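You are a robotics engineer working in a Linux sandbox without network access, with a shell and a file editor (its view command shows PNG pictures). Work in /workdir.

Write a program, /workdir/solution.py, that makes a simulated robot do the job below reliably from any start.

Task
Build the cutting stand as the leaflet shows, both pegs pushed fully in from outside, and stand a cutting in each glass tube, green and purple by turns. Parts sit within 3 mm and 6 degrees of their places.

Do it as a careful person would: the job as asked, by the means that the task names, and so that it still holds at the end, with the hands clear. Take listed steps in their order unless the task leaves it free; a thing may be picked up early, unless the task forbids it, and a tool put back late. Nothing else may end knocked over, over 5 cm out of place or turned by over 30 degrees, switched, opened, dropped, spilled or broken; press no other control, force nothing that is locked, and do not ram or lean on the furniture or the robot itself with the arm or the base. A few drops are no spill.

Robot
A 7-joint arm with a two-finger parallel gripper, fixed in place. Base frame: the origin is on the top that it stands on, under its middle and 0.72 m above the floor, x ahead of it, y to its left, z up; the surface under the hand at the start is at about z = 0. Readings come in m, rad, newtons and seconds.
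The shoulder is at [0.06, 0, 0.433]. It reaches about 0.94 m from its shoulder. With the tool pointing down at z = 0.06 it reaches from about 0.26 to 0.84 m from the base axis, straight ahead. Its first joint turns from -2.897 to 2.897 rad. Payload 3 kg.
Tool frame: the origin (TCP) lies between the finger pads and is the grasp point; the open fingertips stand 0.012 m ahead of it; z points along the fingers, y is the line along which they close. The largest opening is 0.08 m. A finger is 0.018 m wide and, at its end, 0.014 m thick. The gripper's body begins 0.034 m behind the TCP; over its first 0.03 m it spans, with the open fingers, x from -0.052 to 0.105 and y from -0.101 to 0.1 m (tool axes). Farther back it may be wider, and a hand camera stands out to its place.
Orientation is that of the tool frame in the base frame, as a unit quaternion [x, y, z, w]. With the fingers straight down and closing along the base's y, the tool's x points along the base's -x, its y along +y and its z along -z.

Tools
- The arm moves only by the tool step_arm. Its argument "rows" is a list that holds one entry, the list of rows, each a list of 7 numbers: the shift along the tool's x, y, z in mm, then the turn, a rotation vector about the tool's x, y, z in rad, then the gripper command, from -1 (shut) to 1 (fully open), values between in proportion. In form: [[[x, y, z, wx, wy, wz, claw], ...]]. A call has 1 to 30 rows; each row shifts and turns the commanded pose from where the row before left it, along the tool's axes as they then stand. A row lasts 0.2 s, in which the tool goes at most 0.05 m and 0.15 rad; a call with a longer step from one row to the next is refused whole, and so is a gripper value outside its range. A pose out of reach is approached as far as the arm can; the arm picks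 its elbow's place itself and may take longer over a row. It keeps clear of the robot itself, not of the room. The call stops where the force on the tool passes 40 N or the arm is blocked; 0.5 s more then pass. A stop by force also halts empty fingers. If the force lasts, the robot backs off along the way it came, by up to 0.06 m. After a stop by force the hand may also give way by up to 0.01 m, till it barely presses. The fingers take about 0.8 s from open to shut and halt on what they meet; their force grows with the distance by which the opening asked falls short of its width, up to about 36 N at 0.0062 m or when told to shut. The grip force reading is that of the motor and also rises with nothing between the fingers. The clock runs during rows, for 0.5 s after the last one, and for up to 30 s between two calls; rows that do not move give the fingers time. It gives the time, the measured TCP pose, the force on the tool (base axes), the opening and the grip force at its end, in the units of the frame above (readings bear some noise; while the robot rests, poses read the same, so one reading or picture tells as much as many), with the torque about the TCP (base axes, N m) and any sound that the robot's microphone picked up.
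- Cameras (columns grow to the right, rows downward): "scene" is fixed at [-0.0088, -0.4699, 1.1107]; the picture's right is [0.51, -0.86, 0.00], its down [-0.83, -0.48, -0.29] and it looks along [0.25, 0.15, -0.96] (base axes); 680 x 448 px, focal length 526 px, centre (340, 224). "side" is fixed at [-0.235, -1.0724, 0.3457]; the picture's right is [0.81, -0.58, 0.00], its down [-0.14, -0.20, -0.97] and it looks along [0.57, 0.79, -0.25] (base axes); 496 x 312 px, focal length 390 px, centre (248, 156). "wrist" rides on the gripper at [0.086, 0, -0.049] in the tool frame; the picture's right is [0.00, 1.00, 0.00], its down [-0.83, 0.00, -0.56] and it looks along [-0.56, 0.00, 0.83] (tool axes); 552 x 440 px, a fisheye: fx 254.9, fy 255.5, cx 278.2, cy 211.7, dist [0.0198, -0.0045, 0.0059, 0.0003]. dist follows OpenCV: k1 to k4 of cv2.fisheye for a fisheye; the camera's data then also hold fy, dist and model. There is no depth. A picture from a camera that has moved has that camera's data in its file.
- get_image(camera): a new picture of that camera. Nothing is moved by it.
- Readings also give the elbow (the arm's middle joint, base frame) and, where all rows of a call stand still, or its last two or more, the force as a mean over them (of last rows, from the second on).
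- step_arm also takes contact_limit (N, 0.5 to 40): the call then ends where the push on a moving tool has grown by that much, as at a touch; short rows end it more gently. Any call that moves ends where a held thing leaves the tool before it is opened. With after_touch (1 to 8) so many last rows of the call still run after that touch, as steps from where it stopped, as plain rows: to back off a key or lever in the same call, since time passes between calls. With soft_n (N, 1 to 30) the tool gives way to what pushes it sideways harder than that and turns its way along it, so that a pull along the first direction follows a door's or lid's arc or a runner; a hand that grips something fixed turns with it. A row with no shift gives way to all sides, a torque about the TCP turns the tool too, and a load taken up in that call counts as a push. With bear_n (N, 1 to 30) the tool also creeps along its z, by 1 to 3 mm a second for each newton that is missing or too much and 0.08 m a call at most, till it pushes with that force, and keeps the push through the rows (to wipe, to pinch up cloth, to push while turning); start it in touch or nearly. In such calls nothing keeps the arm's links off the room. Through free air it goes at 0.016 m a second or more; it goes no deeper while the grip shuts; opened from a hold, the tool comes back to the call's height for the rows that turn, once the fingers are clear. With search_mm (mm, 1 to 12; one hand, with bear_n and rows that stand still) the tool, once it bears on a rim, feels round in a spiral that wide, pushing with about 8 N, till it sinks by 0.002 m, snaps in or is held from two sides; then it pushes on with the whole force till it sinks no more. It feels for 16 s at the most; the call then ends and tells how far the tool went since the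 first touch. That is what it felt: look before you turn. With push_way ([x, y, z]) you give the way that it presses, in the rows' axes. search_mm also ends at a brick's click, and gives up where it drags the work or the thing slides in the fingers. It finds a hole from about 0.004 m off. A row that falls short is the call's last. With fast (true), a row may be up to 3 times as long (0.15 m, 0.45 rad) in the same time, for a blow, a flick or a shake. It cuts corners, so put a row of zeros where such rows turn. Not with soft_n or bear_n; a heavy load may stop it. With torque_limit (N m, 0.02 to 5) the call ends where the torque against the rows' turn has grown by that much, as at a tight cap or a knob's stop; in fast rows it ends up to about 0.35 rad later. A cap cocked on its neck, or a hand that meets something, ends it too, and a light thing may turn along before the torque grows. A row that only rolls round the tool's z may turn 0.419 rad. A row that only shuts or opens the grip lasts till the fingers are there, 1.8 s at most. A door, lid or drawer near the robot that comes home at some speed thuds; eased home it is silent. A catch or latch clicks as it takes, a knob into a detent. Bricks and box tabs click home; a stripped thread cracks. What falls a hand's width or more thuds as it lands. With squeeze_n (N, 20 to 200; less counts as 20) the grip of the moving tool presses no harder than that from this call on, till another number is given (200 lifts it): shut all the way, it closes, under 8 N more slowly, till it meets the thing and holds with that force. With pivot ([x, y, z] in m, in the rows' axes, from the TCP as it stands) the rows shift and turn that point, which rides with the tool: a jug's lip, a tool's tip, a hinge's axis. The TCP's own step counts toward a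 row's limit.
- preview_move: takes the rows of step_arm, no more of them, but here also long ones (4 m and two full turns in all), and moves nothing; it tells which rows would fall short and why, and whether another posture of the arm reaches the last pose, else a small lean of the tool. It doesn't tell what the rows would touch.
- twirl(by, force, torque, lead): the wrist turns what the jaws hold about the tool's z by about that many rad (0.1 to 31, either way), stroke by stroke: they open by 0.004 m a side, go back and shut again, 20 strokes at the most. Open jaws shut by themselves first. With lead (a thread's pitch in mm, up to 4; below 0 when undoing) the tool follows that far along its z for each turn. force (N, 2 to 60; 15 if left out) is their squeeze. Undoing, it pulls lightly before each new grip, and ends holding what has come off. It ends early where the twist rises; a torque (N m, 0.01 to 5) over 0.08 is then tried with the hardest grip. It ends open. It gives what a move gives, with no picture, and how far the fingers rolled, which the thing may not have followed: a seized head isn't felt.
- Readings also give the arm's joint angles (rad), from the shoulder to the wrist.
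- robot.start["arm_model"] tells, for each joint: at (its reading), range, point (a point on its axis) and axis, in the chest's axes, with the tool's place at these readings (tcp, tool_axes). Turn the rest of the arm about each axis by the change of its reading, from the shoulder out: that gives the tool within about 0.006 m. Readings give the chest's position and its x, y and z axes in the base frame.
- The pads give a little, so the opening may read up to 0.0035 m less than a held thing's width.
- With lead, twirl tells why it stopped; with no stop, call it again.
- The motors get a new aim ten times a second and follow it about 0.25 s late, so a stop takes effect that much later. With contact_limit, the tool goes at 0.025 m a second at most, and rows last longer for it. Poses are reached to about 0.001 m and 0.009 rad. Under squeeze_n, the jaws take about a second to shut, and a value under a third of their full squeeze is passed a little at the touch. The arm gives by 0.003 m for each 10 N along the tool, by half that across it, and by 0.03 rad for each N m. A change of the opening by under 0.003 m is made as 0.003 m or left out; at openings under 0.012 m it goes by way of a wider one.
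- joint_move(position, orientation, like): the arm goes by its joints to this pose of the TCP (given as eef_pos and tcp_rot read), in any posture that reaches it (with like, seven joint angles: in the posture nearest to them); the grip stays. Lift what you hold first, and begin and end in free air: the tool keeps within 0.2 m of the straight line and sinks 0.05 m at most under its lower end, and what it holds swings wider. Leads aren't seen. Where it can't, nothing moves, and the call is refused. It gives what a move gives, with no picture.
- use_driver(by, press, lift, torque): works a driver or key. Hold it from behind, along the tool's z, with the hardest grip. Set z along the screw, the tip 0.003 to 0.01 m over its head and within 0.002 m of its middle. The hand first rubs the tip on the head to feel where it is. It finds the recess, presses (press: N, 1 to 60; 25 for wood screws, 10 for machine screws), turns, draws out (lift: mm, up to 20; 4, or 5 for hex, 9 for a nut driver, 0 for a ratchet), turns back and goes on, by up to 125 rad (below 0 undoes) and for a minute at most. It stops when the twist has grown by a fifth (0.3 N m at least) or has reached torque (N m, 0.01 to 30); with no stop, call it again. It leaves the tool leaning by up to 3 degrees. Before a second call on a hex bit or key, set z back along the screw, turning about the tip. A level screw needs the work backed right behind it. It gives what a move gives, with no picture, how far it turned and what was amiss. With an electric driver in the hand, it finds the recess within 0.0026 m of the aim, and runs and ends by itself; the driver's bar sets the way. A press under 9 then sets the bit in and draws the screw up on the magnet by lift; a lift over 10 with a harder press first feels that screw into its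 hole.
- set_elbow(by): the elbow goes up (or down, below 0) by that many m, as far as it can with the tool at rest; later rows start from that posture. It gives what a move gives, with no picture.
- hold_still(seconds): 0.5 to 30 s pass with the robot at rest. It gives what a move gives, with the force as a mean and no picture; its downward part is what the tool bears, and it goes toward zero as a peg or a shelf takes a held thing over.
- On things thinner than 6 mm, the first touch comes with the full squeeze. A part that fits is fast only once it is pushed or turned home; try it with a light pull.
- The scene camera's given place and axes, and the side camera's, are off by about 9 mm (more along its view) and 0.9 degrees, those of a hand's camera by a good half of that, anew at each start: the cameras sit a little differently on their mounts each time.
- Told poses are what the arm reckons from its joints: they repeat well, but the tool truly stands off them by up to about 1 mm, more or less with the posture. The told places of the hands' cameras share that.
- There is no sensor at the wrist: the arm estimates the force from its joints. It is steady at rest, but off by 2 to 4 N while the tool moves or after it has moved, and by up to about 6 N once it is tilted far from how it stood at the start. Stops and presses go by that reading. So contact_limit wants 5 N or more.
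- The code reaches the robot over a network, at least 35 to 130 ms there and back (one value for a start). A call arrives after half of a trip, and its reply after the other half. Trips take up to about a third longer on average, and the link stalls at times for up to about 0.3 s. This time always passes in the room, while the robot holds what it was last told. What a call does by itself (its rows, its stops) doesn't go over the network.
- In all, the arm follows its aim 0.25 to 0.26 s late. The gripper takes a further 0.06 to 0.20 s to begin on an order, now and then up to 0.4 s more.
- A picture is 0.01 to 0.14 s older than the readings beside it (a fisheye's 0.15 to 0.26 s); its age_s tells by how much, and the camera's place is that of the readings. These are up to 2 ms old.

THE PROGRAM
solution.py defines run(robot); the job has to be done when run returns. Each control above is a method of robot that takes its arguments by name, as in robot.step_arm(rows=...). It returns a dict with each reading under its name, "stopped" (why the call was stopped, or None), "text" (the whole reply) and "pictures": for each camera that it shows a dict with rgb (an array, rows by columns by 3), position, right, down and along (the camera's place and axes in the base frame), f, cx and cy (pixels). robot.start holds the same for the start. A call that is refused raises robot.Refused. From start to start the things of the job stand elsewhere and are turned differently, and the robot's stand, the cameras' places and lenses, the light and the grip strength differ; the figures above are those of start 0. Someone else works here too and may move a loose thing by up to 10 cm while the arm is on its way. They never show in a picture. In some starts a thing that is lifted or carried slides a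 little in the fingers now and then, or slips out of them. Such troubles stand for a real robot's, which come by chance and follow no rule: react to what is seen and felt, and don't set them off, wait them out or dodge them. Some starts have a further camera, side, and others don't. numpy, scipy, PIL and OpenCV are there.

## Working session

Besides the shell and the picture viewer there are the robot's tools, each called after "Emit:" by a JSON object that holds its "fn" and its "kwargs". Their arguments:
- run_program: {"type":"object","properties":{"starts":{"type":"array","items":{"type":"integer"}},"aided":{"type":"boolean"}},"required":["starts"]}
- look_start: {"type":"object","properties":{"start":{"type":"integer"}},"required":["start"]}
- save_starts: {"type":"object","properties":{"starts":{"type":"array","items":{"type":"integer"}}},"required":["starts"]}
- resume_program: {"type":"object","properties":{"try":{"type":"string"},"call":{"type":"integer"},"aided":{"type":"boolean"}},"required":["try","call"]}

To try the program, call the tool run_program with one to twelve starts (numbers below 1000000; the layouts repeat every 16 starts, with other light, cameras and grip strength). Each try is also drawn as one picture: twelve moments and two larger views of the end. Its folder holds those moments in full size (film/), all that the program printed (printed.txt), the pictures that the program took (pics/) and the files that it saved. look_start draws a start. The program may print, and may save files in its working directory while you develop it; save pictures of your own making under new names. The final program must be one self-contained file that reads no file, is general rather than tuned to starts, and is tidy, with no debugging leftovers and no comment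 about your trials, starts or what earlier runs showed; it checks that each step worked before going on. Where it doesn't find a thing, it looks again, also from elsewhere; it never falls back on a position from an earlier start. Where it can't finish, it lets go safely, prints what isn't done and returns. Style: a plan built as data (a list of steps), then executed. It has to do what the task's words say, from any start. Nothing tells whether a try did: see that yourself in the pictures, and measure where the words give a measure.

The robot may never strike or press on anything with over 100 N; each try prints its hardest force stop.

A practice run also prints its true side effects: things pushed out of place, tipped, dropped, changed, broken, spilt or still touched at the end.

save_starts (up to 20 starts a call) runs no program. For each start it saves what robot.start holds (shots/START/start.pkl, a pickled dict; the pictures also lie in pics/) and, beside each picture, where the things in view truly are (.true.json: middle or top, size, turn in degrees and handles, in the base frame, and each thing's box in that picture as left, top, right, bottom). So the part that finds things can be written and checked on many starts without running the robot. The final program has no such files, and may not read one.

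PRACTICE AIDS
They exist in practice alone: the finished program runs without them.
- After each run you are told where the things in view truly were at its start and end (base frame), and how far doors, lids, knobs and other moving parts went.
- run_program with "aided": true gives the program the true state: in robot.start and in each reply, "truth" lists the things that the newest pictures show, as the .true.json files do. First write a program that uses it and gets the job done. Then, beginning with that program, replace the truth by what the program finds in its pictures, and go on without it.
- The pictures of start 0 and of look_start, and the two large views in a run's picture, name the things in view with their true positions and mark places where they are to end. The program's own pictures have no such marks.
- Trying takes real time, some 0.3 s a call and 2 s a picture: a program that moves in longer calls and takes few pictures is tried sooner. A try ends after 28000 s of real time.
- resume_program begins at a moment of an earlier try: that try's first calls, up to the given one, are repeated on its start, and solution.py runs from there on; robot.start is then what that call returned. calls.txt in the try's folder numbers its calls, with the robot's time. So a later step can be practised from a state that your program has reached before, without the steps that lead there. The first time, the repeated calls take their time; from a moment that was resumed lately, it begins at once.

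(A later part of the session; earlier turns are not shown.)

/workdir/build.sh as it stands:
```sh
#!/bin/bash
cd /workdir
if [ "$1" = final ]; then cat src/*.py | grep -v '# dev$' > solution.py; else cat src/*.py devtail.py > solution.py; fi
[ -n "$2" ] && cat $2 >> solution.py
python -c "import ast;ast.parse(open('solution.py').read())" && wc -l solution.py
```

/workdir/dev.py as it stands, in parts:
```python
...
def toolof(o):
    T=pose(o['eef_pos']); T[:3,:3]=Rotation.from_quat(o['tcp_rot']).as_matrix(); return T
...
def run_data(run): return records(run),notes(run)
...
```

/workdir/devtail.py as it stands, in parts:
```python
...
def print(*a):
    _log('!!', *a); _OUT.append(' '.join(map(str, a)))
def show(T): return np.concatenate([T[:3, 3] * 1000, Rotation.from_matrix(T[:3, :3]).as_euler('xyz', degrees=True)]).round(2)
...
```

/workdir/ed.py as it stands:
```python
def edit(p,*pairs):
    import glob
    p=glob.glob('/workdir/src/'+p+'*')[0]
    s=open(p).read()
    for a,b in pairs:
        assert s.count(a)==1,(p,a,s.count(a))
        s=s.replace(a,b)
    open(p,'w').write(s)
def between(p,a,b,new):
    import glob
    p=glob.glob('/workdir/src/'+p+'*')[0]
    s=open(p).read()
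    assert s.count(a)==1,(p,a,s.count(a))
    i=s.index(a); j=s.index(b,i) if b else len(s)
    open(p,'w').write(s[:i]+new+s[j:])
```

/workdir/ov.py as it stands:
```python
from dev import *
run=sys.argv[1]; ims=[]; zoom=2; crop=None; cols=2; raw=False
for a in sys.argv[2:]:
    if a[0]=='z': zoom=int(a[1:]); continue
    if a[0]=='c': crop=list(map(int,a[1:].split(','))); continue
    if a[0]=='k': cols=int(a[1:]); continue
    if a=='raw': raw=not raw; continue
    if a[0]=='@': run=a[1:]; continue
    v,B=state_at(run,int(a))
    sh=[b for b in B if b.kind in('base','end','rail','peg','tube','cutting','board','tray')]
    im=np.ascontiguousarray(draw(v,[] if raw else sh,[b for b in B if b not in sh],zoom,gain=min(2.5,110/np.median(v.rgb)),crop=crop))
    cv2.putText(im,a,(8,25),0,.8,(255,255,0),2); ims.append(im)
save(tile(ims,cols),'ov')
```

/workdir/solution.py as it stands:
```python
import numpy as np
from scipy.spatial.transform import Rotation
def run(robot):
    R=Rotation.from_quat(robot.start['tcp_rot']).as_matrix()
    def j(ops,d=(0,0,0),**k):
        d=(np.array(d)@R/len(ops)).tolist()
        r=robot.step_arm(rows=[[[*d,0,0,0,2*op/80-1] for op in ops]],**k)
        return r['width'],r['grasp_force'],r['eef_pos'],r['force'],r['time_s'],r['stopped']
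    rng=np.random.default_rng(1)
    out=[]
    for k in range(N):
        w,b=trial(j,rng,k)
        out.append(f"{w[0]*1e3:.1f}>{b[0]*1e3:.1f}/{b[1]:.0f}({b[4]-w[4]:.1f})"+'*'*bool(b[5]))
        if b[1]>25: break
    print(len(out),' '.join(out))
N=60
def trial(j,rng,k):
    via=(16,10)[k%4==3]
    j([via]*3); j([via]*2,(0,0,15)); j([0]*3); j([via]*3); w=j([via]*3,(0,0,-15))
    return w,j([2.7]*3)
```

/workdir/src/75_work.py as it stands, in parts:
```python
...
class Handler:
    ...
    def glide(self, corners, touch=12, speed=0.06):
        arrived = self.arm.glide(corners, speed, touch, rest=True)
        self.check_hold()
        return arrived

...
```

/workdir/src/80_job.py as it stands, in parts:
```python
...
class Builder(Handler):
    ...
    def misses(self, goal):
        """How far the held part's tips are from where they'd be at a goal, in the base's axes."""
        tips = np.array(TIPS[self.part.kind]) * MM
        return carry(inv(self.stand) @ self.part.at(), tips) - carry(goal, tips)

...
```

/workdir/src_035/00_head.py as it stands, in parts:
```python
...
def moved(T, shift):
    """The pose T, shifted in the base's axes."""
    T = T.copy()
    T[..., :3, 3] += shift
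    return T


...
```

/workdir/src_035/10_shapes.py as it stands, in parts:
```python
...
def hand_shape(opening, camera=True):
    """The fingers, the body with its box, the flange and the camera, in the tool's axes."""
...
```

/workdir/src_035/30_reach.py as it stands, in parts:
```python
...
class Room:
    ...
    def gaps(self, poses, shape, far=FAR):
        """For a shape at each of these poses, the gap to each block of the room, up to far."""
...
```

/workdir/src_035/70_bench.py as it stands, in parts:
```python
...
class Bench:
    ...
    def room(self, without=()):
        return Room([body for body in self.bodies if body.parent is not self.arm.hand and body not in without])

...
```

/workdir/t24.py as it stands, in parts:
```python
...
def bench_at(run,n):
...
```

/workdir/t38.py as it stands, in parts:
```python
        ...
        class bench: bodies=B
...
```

```bash
cd /workdir && cat src/10_shapes* | sed -n 1,301p
```

```text
# ---------------------------------------------------------------- shapes of the things

class Shape:
    """Solid blocks, and the edges that show in a picture. Sizes are given in mm."""

    SAMPLES = np.linspace(-0.4, 0.4, 5)

    def __init__(self, piece=7.0, opaque=True):
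        self.piece, self.opaque = piece, opaque
        self.points = np.zeros((0, 5, 3))
        self.outward = np.zeros((0, 3))
        self.blocks, self.bores, self.rods, self.feet = [], [], [], []

    def _add(self, points, outward):
        self.points = np.concatenate([self.points, points * MM])
        self.outward = np.concatenate([self.outward, np.broadcast_to(unit(outward), (len(points), 3))])

    def _shares(self, length, least=1):
        count = max(least, int(round(length / self.piece)))
        return (np.arange(count)[:, None] + 0.5 + self.SAMPLES) / count

    def line(self, a, b, outward):
        a, b = np.array(a, float), np.array(b, float)
        trim = unit(b - a) * min(1.0, 0.1 * np.linalg.norm(b - a))
        a, b = a + trim, b - trim
        self._add(a + self._shares(np.linalg.norm(b - a))[..., None] * (b - a), outward)
        return self

    def ring(self, centre, radius, radial, axial, axis=2):
        """A circle round an axis; its edge faces outward by these shares of the radius and of the axis."""
        angle = 2 * np.pi * self._shares(2 * np.pi * radius, 12)
        spoke = np.roll(np.stack([0 * angle, np.cos(angle), np.sin(angle)], -1), axis, -1)
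        self._add(np.array(centre) + radius * spoke, radial * spoke[:, 2] + axial * np.eye(3)[axis])
        return self

    def oblong(self, centre, half, axis, radial, axial):
        """A rectangle square to an axis."""
        axes = np.eye(3)
        for i, j in itertools.permutations([k for k in range(3) if k != axis]):
            for side in (-1, 1):
                middle = np.array(centre) + side * half[i] * axes[i]
                self.line(middle - half[j] * axes[j], middle + half[j] * axes[j],
                          radial * side * axes[i] + axial * axes[axis])
        return self

    def solid(self, low, high):
        low, high = np.array(low) * MM, np.array(high) * MM
        self.blocks.append(np.concatenate([(low + high) / 2, (high - low) / 2]))
        return self

    def box(self, low, high, foot=True):
        """A block with its edges; foot tells whether the lower ones are among them."""
        low, high = np.array(low, float), np.array(high, float)
        centre, half = (low + high) / 2, (high - low) / 2
        for side in (1, -1) if foot else (1,):
            self.oblong(centre + side * half[2] * EZ, half, 2, 1, side)
        for sx, sy in itertools.product((-1, 1), repeat=2):
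            corner = centre + half * [sx, sy, 0]
            self.line(corner - half[2] * EZ, corner + half[2] * EZ, [sx, sy, 0])
        return self.solid(low, high)

    def bore(self, centre, half, axis, is_round, sides=(-1, 1)):
        """A hole in the last block."""
        centre = np.array(centre, float)
        for side in sides:
            mouth = centre + side * half[axis] * np.eye(3)[axis]
            if is_round:
                self.ring(mouth, half[0], -1, side)
            else:
                self.oblong(mouth, half, axis, -1, side)
        self.bores.append((len(self.blocks) - 1, centre * MM, np.array(half) * MM, is_round))
        return self

    def rod(self, a, b, radius, facing=(0, 0, 0)):
        """A cylinder, or the quarter of one that faces this way, of which the outlines show."""
        a, b = np.array(a, float), np.array(b, float)
        spine = a + self._shares(np.linalg.norm(b - a))[..., None] * (b - a)
        self.rods.append((spine * MM, unit(b - a), radius * MM, unit(facing)))
        return self

    def cushion(self, centre, half, fillet):
        """A block with rounded edges."""
        centre, core = np.array(centre), np.array(half) - fillet
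        for axis, *sides in itertools.product(range(3), (-1, 1), (-1, 1)):
            facing, along = np.roll([0, *sides], axis), np.eye(3)[axis]
            self.rod(centre + core * (facing - along), centre + core * (facing + along), fillet, facing)
        return self.solid(centre - core - 0.7 * fillet, centre + core + 0.7 * fillet)

    def foot(self, radius, fillet):
        """The rounded lower end of a cylinder that stands on the origin."""
        self.feet.append((np.pi * self._shares(np.pi * radius, 8)[..., None], radius * MM, fillet * MM))
        return self

    def radius(self):
        return max(np.linalg.norm(np.abs(block[:3]) + block[3:]) for block in self.blocks)

    def edges(self, eye):
        """Pieces of edge, five points each, and their outward directions, for an eye at this place."""
        points, outward = [self.points], [self.outward]
        for spine, axis, radius, facing in self.rods:
            away = eye - spine[0, 0]
            away = away - axis * (away @ axis)
            share = min(radius / np.linalg.norm(away), 0.99)
            for side in (-1, 1):
                normal = share * unit(away) + side * np.sqrt(1 - share ** 2) * np.cross(axis, unit(away))
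                if (normal - 0.68 * facing) @ facing >= 0:
                    points.append(spine + radius * normal)
                    outward.append(np.tile(normal, (len(spine), 1)))
        for angle, radius, fillet in self.feet:
            side = unit(np.cross(eye, EZ))
            normal = np.cos(angle) * side + np.sin(angle) * np.cross(unit(eye), side)
            points.append((radius - fillet) * unit(normal * [1, 1, 0]) + fillet * (normal + EZ))
            outward.append(normal[:, 2])
        return np.concatenate(points), np.concatenate(outward)

    def hides(self, eye, points):
        """Which points lie behind the blocks for an eye at this place."""
        hidden = np.zeros(len(points), bool)
        ray = points - eye
        ray[np.abs(ray) < 1e-9] = 1e-9
        for index, block in enumerate(self.blocks):
            a, b = (block[:3] - block[3:] - eye) / ray, (block[:3] + block[3:] - eye) / ray
            near, far = np.minimum(a, b).max(1).clip(0), np.maximum(a, b).min(1).clip(None, 1)
            hit = near < far
            if not hit.any():
                continue
            passage = eye + np.stack([near, far])[..., None] * ray
            for owner, centre, half, is_round in self.bores:
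                if owner == index:
                    off = np.abs(passage - centre) / (half + 1e-5)
                    inside = off.max(-1) < 1
                    if is_round:
                        inside &= np.hypot(off[..., 0], off[..., 1]) < 1
                    hit &= ~inside.all(0)
            hidden |= hit
        return hidden


HOLES = np.arange(-2, 3) * 40.0     # mm along the stand
RACK_HOLES = np.arange(-2, 3) * 50.0
END_AT = 118.0
BASE_TOP, CUP_DEPTH = 22.0, 4.0
TENON, LOW_SEAT, TOP_SEAT, END_TOP, PEG_HEIGHT = 18.0, 24.0, 66.0, 101.0, 84.3
RAIL_THICK = 10.0
TUBE_LENGTH, TUBE_RADIUS = 115.0, 12.4
STEM_LENGTH, STEM_RADIUS, LEAF_AT = 157.0, 2.5, 130.0
SHEET = 8.0                         # the tray and the board are this thick


def base_shape():
    """Origin in the middle of the top, x along it."""
    s = Shape().box([-138, -42, -BASE_TOP], [138, 42, 0], foot=False)
    for x in (-END_AT, END_AT):
        s.bore([x, 0, -10], [6.3, 15.5, 10], 2, False, sides=(1,))
    for x in HOLES:
        s.bore([x, 0, -CUP_DEPTH / 2], [13.5, 13.5, CUP_DEPTH / 2], 2, True, sides=(1,))
    return s


def rail_shape(slot):
    """Origin in the middle of the rail, x along it."""
    half = RAIL_THICK / 2
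    s = Shape().box([-138, -28, -half], [138, 28, half])
    for x in (-END_AT, END_AT):
        s.bore([x, 0, 0], [6.3, slot / 2, half], 2, False)
    for x in HOLES:
        s.bore([x, 0, 0], [13, 13, half], 2, True)
    return s


def end_shape():
    """Origin between the shoulders that rest on the base, x through the thickness, z up."""
    s, half = Shape(5.0), 5.9
    profile = [(0, -TENON), (15, -TENON), (15, 0), (26, 0), (26, LOW_SEAT), (20, LOW_SEAT), (20, TOP_SEAT),
               (14, TOP_SEAT), (14, END_TOP - 2.5), (11.6, END_TOP), (0, END_TOP)]
    for side in (-1, 1):
        corners = np.array([(0, side * y, z) for y, z in profile])
        normals = side * np.cross(unit(np.diff(corners, axis=0)), EX)
        for a, b, normal in zip(corners, corners[1:], normals):
            for face in (-1, 1):
                s.line(a + half * face * EX, b + half * face * EX, normal + face * EX)
        for corner, before, after in zip(corners[1:], normals, normals[1:]):
            s.line(corner - half * EX, corner + half * EX, before + after)
    for width, low, high in ((15, -TENON, 0), (26, 0, LOW_SEAT), (20, LOW_SEAT, TOP_SEAT),
                             (11.6, END_TOP - 2.5, END_TOP), (14, TOP_SEAT, END_TOP - 2.5)):
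        s.solid([-half, -width, low], [half, width, high])
    return s.bore([0, 0, PEG_HEIGHT], [half, 4.5, 4.4], 0, False)


def peg_shape():
    """Origin where the shaft leaves the head, x along the shaft."""
    s = Shape(4.0).cushion([-8, 0, 0], [8, 7, 7], 2).rod([1, 0, 0], [20.5, 0, 0], 4.1)
    s.ring([20.5, 0, 0], 4.1, 1, 0, axis=0).ring([24, 0, 0], 2.8, 0.3, 1, axis=0)
    return s.solid([0, -2.8, -2.8], [23.7, 2.8, 2.8])


def tube_shape():
    """Origin in the middle of the bottom, z up."""
    s = Shape(opaque=False).rod([0, 0, 10], [0, 0, TUBE_LENGTH - 5], TUBE_RADIUS).foot(TUBE_RADIUS, 10)
    s.ring([0, 0, TUBE_LENGTH], 13.5, 1, 1).ring([0, 0, TUBE_LENGTH], 12, -1, 1)
    return s.solid([-TUBE_RADIUS, -TUBE_RADIUS, 0], [TUBE_RADIUS, TUBE_RADIUS, TUBE_LENGTH])


def cutting_shape():
    """Origin at the cut end, z along the stem, y along the wide pair of leaves."""
    s = Shape(opaque=False).solid([-STEM_RADIUS, -STEM_RADIUS, 0], [STEM_RADIUS, STEM_RADIUS, LEAF_AT])
    s.solid([-10, -22, LEAF_AT], [10, 22, LEAF_AT + 12]).solid([-4, -34, LEAF_AT + 5], [4, 34, LEAF_AT + 12])
    return s.solid([-16, -10, LEAF_AT + 13], [16, 10, STEM_LENGTH])


def sheet_shape(half, low, high):
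    """A flat sheet with rounded corners."""
    s = Shape(10.0).solid([-half, low, 0], [half, high, SHEET])
    for y, side in ((low, -1), (high, 1)):
        s.line([15 - half, y, SHEET], [half - 15, y, SHEET], [0, side, 1])
        s.line([side * half, low + 15, SHEET], [side * half, high - 15, SHEET], [side, 0, 1])
    return s


def board_shape():
    """Origin on the table under the middle of the tubes' rack, x along it, y towards the cuttings' rack."""
    s = sheet_shape(130, -75, 205).box([-122, 100, SHEET], [122, 130, 58]).box([-122, -20, SHEET], [122, 20, 48])
    for x in RACK_HOLES:
        s.bore([x, 0, 28], [13.4, 13.4, 20], 2, True, sides=(1,))
    return s


def tray_shape():
    """Origin on the table under the lower rail's place, x along the rails, y away from the ends' holder."""
    s = sheet_shape(140, -134.5, 125.5).box([-30, -110, SHEET], [120, -70.5, 26])
    for x in (-62, 62):
        s.solid([x - 4, -35, SHEET], [x + 4, 122, 14.5])
    return s.solid([-127, -81, SHEET], [-55, -73, 10.5])


LEAFLET_LEAN = pose([0, 0, 0.003], -30 * DEG * EX)


def leaflet_shape():
    """Origin in the middle of the lower edge, z up the page, y behind it, where its prop and foot are."""
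    s = Shape(14.0).solid([-210, 0, 0], [210, 170, 297]).oblong([0, 0, 148.5], [210, 0, 148.5], 1, 1, -1)
    s.oblong([101.5, 0, 46], [91, 0, 28], 1, 0, -1)
    for height in (96, 183, 269):
        s.line([-200, 0, height], [200, 0, height], -EY)
    return s


def counter_shape():
    """The kitchen counter with what stands on it, in the board's axes."""
    return Shape(opaque=False).solid([-345, 424, 0], [900, 1200, 185]).solid([-345, 680, 0], [900, 1200, 450])


def mounting_shape():
    """The robot's plate with the pedestal and the pole, and the arm's foot, in the base frame."""
    s = Shape().solid([-198, -131, 68], [147, 217, 100]).solid([-195, 138, 100], [-131, 202, 1200])
    for x, y in ((110, 45), (85, 85), (45, 110)):
        s.solid([-x, -y, 0], [x, y, 68])
    return s.solid([-102, -96, 100], [90, 96, 190]).solid([-30, -62, 100], [130, 62, 250])


def table_shape():
    return Shape(opaque=False).solid([-2000, -2000, -200], [2000, 2000, 0])


@functools.lru_cache(None)
def hand_shape(opening, camera=True):
    """The fingers, the body with its box, the flange and the camera, in the tool's axes."""
    s, y = Shape(), opening / MM / 2
    for inner, outer, low, high in ((0, 14, -6, 12), (7, 22, -18, -4), (12, 27, -36, -16)):
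        s.solid([-9.5, y + inner, low], [9.5, y + outer, high]).solid([-9.5, -y - outer, low], [9.5, -y - inner, high])
    s.solid([-23, -103, -60], [23, 103, -34]).solid([-32, -105, -125], [32, 105, -60])
    s.solid([-53, -18, -84], [-23, 18, -37]).solid([-75, -75, -152], [45, 45, -108])
    return s.solid([68, -17, -88], [110, 17, -38]).solid([28, -7, -102], [80, 7, -68]) if camera else s


class Body:
    """A thing with its pose T: in the base frame, or in the axes of the body that it rides on."""

    def __init__(self, name, shape, T=None, parent=None, kind=None, colour=None):
        self.name, self.shape, self.kind, self.colour = name, shape, kind or name, colour
        self.T, self.parent = np.eye(4) if T is None else T, parent

    def chain(self):
        """The body itself and all that carry it."""
        return [self] + (self.parent.chain() if self.parent else [])

    def at(self, tool=None):
        """The pose in the base frame; tool, if given, stands for the pose of the hand."""
        if self.name == "hand" and tool is not None:
            return tool
        return self.parent.at(tool) @ self.T if self.parent else self.T

    def ride(self, parent):
        """Stays where it is, but goes with this body from now on."""
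        T = self.at()
        self.parent, self.T = parent, inv(parent.at()) @ T if parent else T

    def put(self, T):
        self.T = inv(self.parent.at()) @ T if self.parent else T
```

```bash
cd /workdir && cat > t75.py <<'E'
from t24 import *
run='035_start11004'
for n in (408,413,418,423):
    w=bench_at(run,n); L,_=run_data(run); room=w.bench.room([w.part])
    T0=toolof(L[n-1][2]); T1=toolof(L[n+1][2]); tot=np.array(L[n+1][1]['rows'][0]).sum(0)[:3]
    print(run,n,'T0',show(T0),'T1',show(T1),'goal',T0[2,3]-np.linalg.norm(tot)/1e3,'F',L[n-1][2]['force'],L[n+1][2]['force'],'dt',L[n+1][2]['time_s']-L[n-1][2]['time_s'], 'q',np.round(L[n+1][2]['joint angles'],2))
    for T in (T1,moved(T1,-0.008*EZ)):
        g=room.gaps(T[None],hand_shape(0.004))[0]
        print('   ',{k:round(g[room.kinds==k].min()*1e3,1) for k in set(room.kinds) if g[room.kinds==k].min()<0.05})
E
./py t75.py; ./py ov.py 035_start11004 z1 k2 raw 408 411 416 421
```

```text
035_start11004 408 T0 [ 373.1   406.4   243.7  -178.91   74.99  -11.03] T1 [ 372.6   406.7   223.5  -179.24   75.14  -11.44] goal 0.21170000000000005 F [1.6, -0.7, 0.5] [3.8, 0.4, 2.8] dt 2.1000000000000227 q [ 0.36  0.79  0.29  1.72  0.66  1.68 -2.58]
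    {np.str_('mounting'): np.float64(30.0), np.str_('tube'): np.float64(30.0), np.str_('board'): np.float64(30.0), np.str_('table'): np.float64(30.0), np.str_('rail'): np.float64(30.0), np.str_('end'): np.float64(30.0), np.str_('peg'): np.float64(30.0), np.str_('counter'): np.float64(30.0), np.str_('leaflet'): np.float64(30.0), np.str_('tray'): np.float64(30.0), np.str_('base'): np.float64(30.0), np.str_('cutting'): np.float64(30.0)}
    {np.str_('mounting'): np.float64(30.0), np.str_('tube'): np.float64(30.0), np.str_('board'): np.float64(30.0), np.str_('table'): np.float64(30.0), np.str_('rail'): np.float64(30.0), np.str_('end'): np.float64(30.0), np.str_('peg'): np.float64(30.0), np.str_('counter'): np.float64(30.0), np.str_('leaflet'): np.float64(30.0), np.str_('tray'): np.float64(30.0), np.str_('base'): np.float64(30.0), np.str_('cutting'): np.float64(30.0)}
035_start11004 413 T0 [ 373.7   407.7   242.9  -178.8    74.99  -10.52] T1 [ 374.    407.7   223.6  -178.8    74.99  -10.52] goal 0.21089999999999995 F [3.3, -1.9, -0.9] [1.3, 1.1, -0.2] dt 2.1000000000000227 q [ 0.35  0.8   0.3   1.71  0.65  1.68 -2.57]
    {np.str_('mounting'): np.float64(30.0), np.str_('tube'): np.float64(30.0), np.str_('board'): np.float64(30.0), np.str_('table'): np.float64(30.0), np.str_('rail'): np.float64(30.0), np.str_('end'): np.float64(30.0), np.str_('peg'): np.float64(30.0), np.str_('counter'): np.float64(30.0), np.str_('leaflet'): np.float64(30.0), np.str_('tray'): np.float64(30.0), np.str_('base'): np.float64(30.0), np.str_('cutting'): np.float64(30.0)}
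    {np.str_('mounting'): np.float64(30.0), np.str_('tube'): np.float64(30.0), np.str_('board'): np.float64(30.0), np.str_('table'): np.float64(30.0), np.str_('rail'): np.float64(30.0), np.str_('end'): np.float64(30.0), np.str_('peg'): np.float64(30.0), np.str_('counter'): np.float64(30.0), np.str_('leaflet'): np.float64(30.0), np.str_('tray'): np.float64(30.0), np.str_('base'): np.float64(30.0), np.str_('cutting'): np.float64(30.0)}
035_start11004 418 T0 [ 371.1   405.7   242.1  -179.03   74.91  -10.24] T1 [ 370.9   406.    222.7  -179.03   74.91  -10.24] goal 0.2101000000000001 F [3.0, -0.1, 0.0] [3.2, 1.2, 2.2] dt 2.1000000000000227 q [ 0.35  0.8   0.3   1.72  0.64  1.68 -2.57]
    {np.str_('mounting'): np.float64(30.0), np.str_('tube'): np.float64(30.0), np.str_('board'): np.float64(30.0), np.str_('table'): np.float64(30.0), np.str_('rail'): np.float64(30.0), np.str_('end'): np.float64(30.0), np.str_('peg'): np.float64(30.0), np.str_('counter'): np.float64(30.0), np.str_('leaflet'): np.float64(30.0), np.str_('tray'): np.float64(30.0), np.str_('base'): np.float64(30.0), np.str_('cutting'): np.float64(30.0)}
    {np.str_('mounting'): np.float64(30.0), np.str_('tube'): np.float64(30.0), np.str_('board'): np.float64(30.0), np.str_('table'): np.float64(30.0), np.str_('rail'): np.float64(30.0), np.str_('end'): np.float64(30.0), np.str_('peg'): np.float64(30.0), np.str_('counter'): np.float64(30.0), np.str_('leaflet'): np.float64(30.0), np.str_('tray'): np.float64(30.0), np.str_('base'): np.float64(30.0), np.str_('cutting'): np.float64(30.0)}
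035_start11004 423 T0 [ 377.9   407.    244.8  -178.76   74.92   -9.9 ] T1 [ 377.7   406.8   222.9  -179.03   74.91  -10.24] goal 0.2128000000000001 F [3.6, -2.0, -1.7] [2.4, -0.9, 0.3] dt 2.099999999999909 q [ 0.34  0.81  0.31  1.69  0.63  1.69 -2.56]
    {np.str_('mounting'): np.float64(30.0), np.str_('tube'): np.float64(30.0), np.str_('board'): np.float64(30.0), np.str_('table'): np.float64(30.0), np.str_('rail'): np.float64(30.0), np.str_('end'): np.float64(30.0), np.str_('peg'): np.float64(30.0), np.str_('counter'): np.float64(30.0), np.str_('leaflet'): np.float64(30.0), np.str_('tray'): np.float64(30.0), np.str_('base'): np.float64(30.0), np.str_('cutting'): np.float64(30.0)}
    {np.str_('mounting'): np.float64(30.0), np.str_('tube'): np.float64(30.0), np.str_('board'): np.float64(30.0), np.str_('table'): np.float64(30.0), np.str_('rail'): np.float64(30.0), np.str_('end'): np.float64(30.0), np.str_('peg'): np.float64(30.0), np.str_('counter'): np.float64(30.0), np.str_('leaflet'): np.float64(30.0), np.str_('tray'): np.float64(30.0), np.str_('base'): np.float64(30.0), np.str_('cutting'): np.float64(30.0)}
```

```bash
cd /workdir && cat > e1.py <<'E'
from ed import edit
edit('80',
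('''    def feed(self, goal, axis, gate, aside):''',
'''    def advance(self, T):
        """Glides to a pose, or till a touch. A cutting, among leaves that give, goes on for as long as it gets farther."""
        while True:
            left = gap(self.arm.T, T)[0]
            if self.glide([T], 7):
                return True
            if self.part.kind != "cutting" or gap(self.arm.T, T)[0] > left - 0.002:
                return False

    def feed(self, goal, axis, gate, aside):'''),
('''            if not self.glide([moved(self.arm.aim, stroke * inward)], 7) and gate.feel:''',
 '''            if not self.advance(moved(self.arm.aim, stroke * inward)) and gate.feel:'''),
('''                self.glide([moved(self.arm.aim, -(self.misses(goal)[0] @ axis) * EZ)], 7)
                if self.misses(goal)[0] @ axis < (gates[0].mouth - 30) * MM:       # from here it slides the rest of the way
''','''                self.advance(moved(self.arm.aim, -(self.misses(goal)[0] @ axis) * EZ))
                if self.arm.T[2, 3] < (BASE_TOP + TUBE_LENGTH + 50) * MM:       # from here it slides the rest of the way
'''))
E
python e1.py; ./build.sh; for r in runs/03[015]_*; do grep -H "sight .* cutting" $r/log.txt | tail -10 | awk -v r=$r '{s=$0; sub(/.*\) \[/,"",s); gsub(/\]/,"",s); split(s,a," "); if (a[3]>5) print r, $0}' | cut -c1-200; done
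```

```text
2935 solution.py
runs/030_start19 runs/030_start19/log.txt:[350]   sight green cutting Match(share=np.float64(0.95), count=20) [-5.25 -5.04  8.97 -0.35  1.95 68.06]
runs/030_start19 runs/030_start19/log.txt:[387]   sight purple cutting Match(share=np.float64(0.8636363636363636), count=22) [ 1.65  0.38 15.03  0.65  1.23 -4.65]
runs/030_start19 runs/030_start19/log.txt:[390]   sight purple cutting Match(share=np.float64(0.7631578947368421), count=38) [ -0.77   2.42   6.45  -0.3    2.63 -30.86]
runs/030_start19 runs/030_start19/log.txt:[523]   sight green cutting Match(share=np.float64(1.0), count=19) [ 5.55 -6.81  5.77 -0.88 -2.89 43.24]
runs/030_start23 runs/030_start23/log.txt:[647]   sight green cutting Match(share=np.float64(0.9523809523809523), count=21) [ -4.99  -7.38  17.74  -5.3   -7.69 -86.52]
runs/030_start26 runs/030_start26/log.txt:[637]   sight purple cutting Match(share=np.float64(0.8205128205128205), count=39) [  2.5    5.61   7.87   6.43  -2.77 -18.52]
runs/030_start26 runs/030_start26/log.txt:[641]   sight green cutting Match(share=np.float64(1.0), count=18) [ 1.68  5.72  5.37  0.88  2.51 26.69]
runs/030_start29 runs/030_start29/log.txt:[484]   sight green cutting Match(share=np.float64(0.9523809523809523), count=21) [  2.92  -0.    10.96  -4.28  -1.38 -45.05]
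runs/030_start29 runs/030_start29/log.txt:[759]   sight green cutting Match(share=np.float64(0.9459459459459459), count=37) [  4.33   3.48   5.25   2.49  -5.78 -10.62]
runs/030_start31 runs/030_start31/log.txt:[797]   sight green cutting Match(share=np.float64(0.9473684210526315), count=38) [ 2.85 -2.12  5.62  1.63 -3.42 14.03]
runs/030_start31 runs/030_start31/log.txt:[800]   sight purple cutting Match(share=np.float64(0.9473684210526315), count=19) [ 8.59 -5.32  5.66 -0.36 -3.3  10.2 ]
runs/031_start16 runs/031_start16/log.txt:[617]   sight purple cutting Match(share=np.float64(1.0), count=20) [ -2.19   4.63  11.46  -1.38   1.48 -15.93]
runs/031_start16 runs/031_start16/log.txt:[631]   sight purple cutting Match(share=np.float64(0.9473684210526315), count=19) [ 6.13 -7.03  7.08  1.37 -0.97 17.59]
runs/031_start24 runs/031_start24/log.txt:[770]   sight purple cutting Match(share=np.float64(0.9090909090909091), count=22) [  5.8    5.13  15.05   1.87   2.29 -35.37]
runs/031_start37 runs/031_start37/log.txt:[582]   sight purple cutting Match(share=np.float64(0.7837837837837838), count=37) [  0.48   1.41   6.45  -1.91   0.67 -30.98]
runs/031_start37 runs/031_start37/log.txt:[594]   sight purple cutting Match(share=np.float64(0.7631578947368421), count=38) [ 4.76  0.58  5.23 -1.18 -1.85  4.38]
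runs/031_start41 runs/031_start41/log.txt:[617]   sight green cutting Match(share=np.float64(1.0), count=19) [-1.67 -0.72  6.27 -3.65  2.17 15.57]
runs/031_start43 runs/031_start43/log.txt:[702]   sight green cutting Match(share=np.float64(0.8571428571428571), count=21) [ 7.07 -0.46 12.14  3.84 -5.82  2.11]
runs/031_start43 runs/031_start43/log.txt:[708]   sight purple cutting Match(share=np.float64(0.9523809523809523), count=21) [-0.16  4.35 13.07 -2.54 -2.35 56.8 ]
runs/031_start43 runs/031_start43/log.txt:[711]   sight purple cutting Match(share=np.float64(0.9285714285714286), count=42) [ 2.6   4.18 11.17 -4.16 -2.94 60.43]
runs/031_start46 runs/031_start46/log.txt:[619]   sight purple cutting Match(share=np.float64(0.7894736842105263), count=19) [-6.54  2.25  7.42 -1.88  1.22  6.46]
runs/031_start46 runs/031_start46/log.txt:[627]   sight green cutting Match(share=np.float64(0.8260869565217391), count=23) [ -3.12   4.71  20.54   2.5   -0.83 -28.29]
runs/031_start46 runs/031_start46/log.txt:[635]   sight purple cutting Match(share=np.float64(0.9473684210526315), count=19) [ 5.5   4.36  7.21 -4.75 -2.89 43.39]
runs/035_start10009 runs/035_start10009/log.txt:[573]   sight purple cutting Match(share=np.float64(0.7948717948717948), count=39) [-0.85  4.49 10.05  1.04  0.72 -6.5 ]
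runs/035_start10009 runs/035_start10009/log.txt:[591]   sight green cutting Match(share=np.float64(0.7916666666666666), count=24) [ 4.06 -5.25 25.56 -5.1  -2.55 13.13]
runs/035_start10009 runs/035_start10009/log.txt:[595]   sight green cutting Match(share=np.float64(0.9736842105263158), count=38) [ 3.95  2.81  5.89 -0.83 -5.88 11.36]
runs/035_start1043 runs/035_start1043/log.txt:[663]   sight green cutting Match(share=np.float64(0.8611111111111112), count=36) [-4.15  2.94  5.93  2.2   2.66 36.88]
runs/035_start11004 runs/035_start11004/log.txt:[683]   sight green cutting Match(share=np.float64(0.8717948717948718), count=39) [-4.74  5.72  7.45  1.77  5.71 -5.19]
runs/035_start11004 runs/035_start11004/log.txt:[692]   sight green cutting Match(share=np.float64(0.9047619047619048), count=21) [-4.83 -0.16 22.17 -2.24  0.41  5.98]
runs/035_start12014 runs/035_start12014/log.txt:[731]   sight purple cutting Match(share=np.float64(0.8297872340425532), count=47) [ 4.41 -7.75 23.67 -3.32  1.3  70.13]
runs/035_start3014 runs/035_start3014/log.txt:[819]   sight purple cutting Match(share=np.float64(0.8888888888888888), count=36) [ -1.71   6.95   6.84  -2.51   8.13 -85.73]
runs/035_start5002 runs/035_start5002/log.txt:[607]   sight green cutting Match(share=np.float64(1.0), count=18) [-7.27 -3.17  5.58  0.38  5.37 34.68]
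runs/035_start5002 runs/035_start5002/log.txt:[628]   sight purple cutting Match(share=np.float64(0.8695652173913043), count=23) [  0.56   6.41  24.     7.29   0.48 -16.08]
runs/035_start5002 runs/035_start5002/log.txt:[632]   sight purple cutting Match(share=np.float64(0.825), count=40) [  1.19   8.86   7.58   2.98   5.37 -37.32]
runs/035_start6015 runs/035_start6015/log.txt:[762]   sight green cutting Match(share=np.float64(0.9285714285714286), count=42) [ -3.72  -3.35  13.83  -2.35   6.27 -10.71]
runs/035_start6015 runs/035_start6015/log.txt:[779]   sight purple cutting Match(share=np.float64(0.8), count=20) [ 0.41 -2.7   9.7   0.71  0.69  2.42]
runs/035_start6015 runs/035_start6015/log.txt:[788]   sight green cutting Match(share=np.float64(0.85), count=40) [ 0.47 -8.71  9.41 -0.64  0.63  4.48]
runs/035_start9000 runs/035_start9000/log.txt:[758]   sight green cutting Match(share=np.float64(0.9), count=20) [ 5.78 -0.16  8.05 -2.52 -2.95  8.1 ]
```

```bash
cd /workdir && ls runs/035_start12014 runs/035_start12014/film | head -40; cat runs/035_start12014/printed.txt | tail; du -sh runs; df -h . | tail -1
```

```text
runs/035_start12014:
calls.txt
film
film.png
log.txt
notes.pkl
pics
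printed.txt
rec.pkl
solution.py

runs/035_start12014/film:
00_0s.png
01_49s.png
02_92s.png
03_164s.png
04_227s.png
05_318s.png
06_441s.png
07_613s.png
08_812s.png
09_1005s.png
10_1175s.png
11_1328s.png
3 messages; last: purple cutting in tube 4: the purple cutting doesn't show on the stand | The stand is built, with a cutting in each tube. real 1823
15G	runs
/dev/vda        252G   17G   65G  21% /
```

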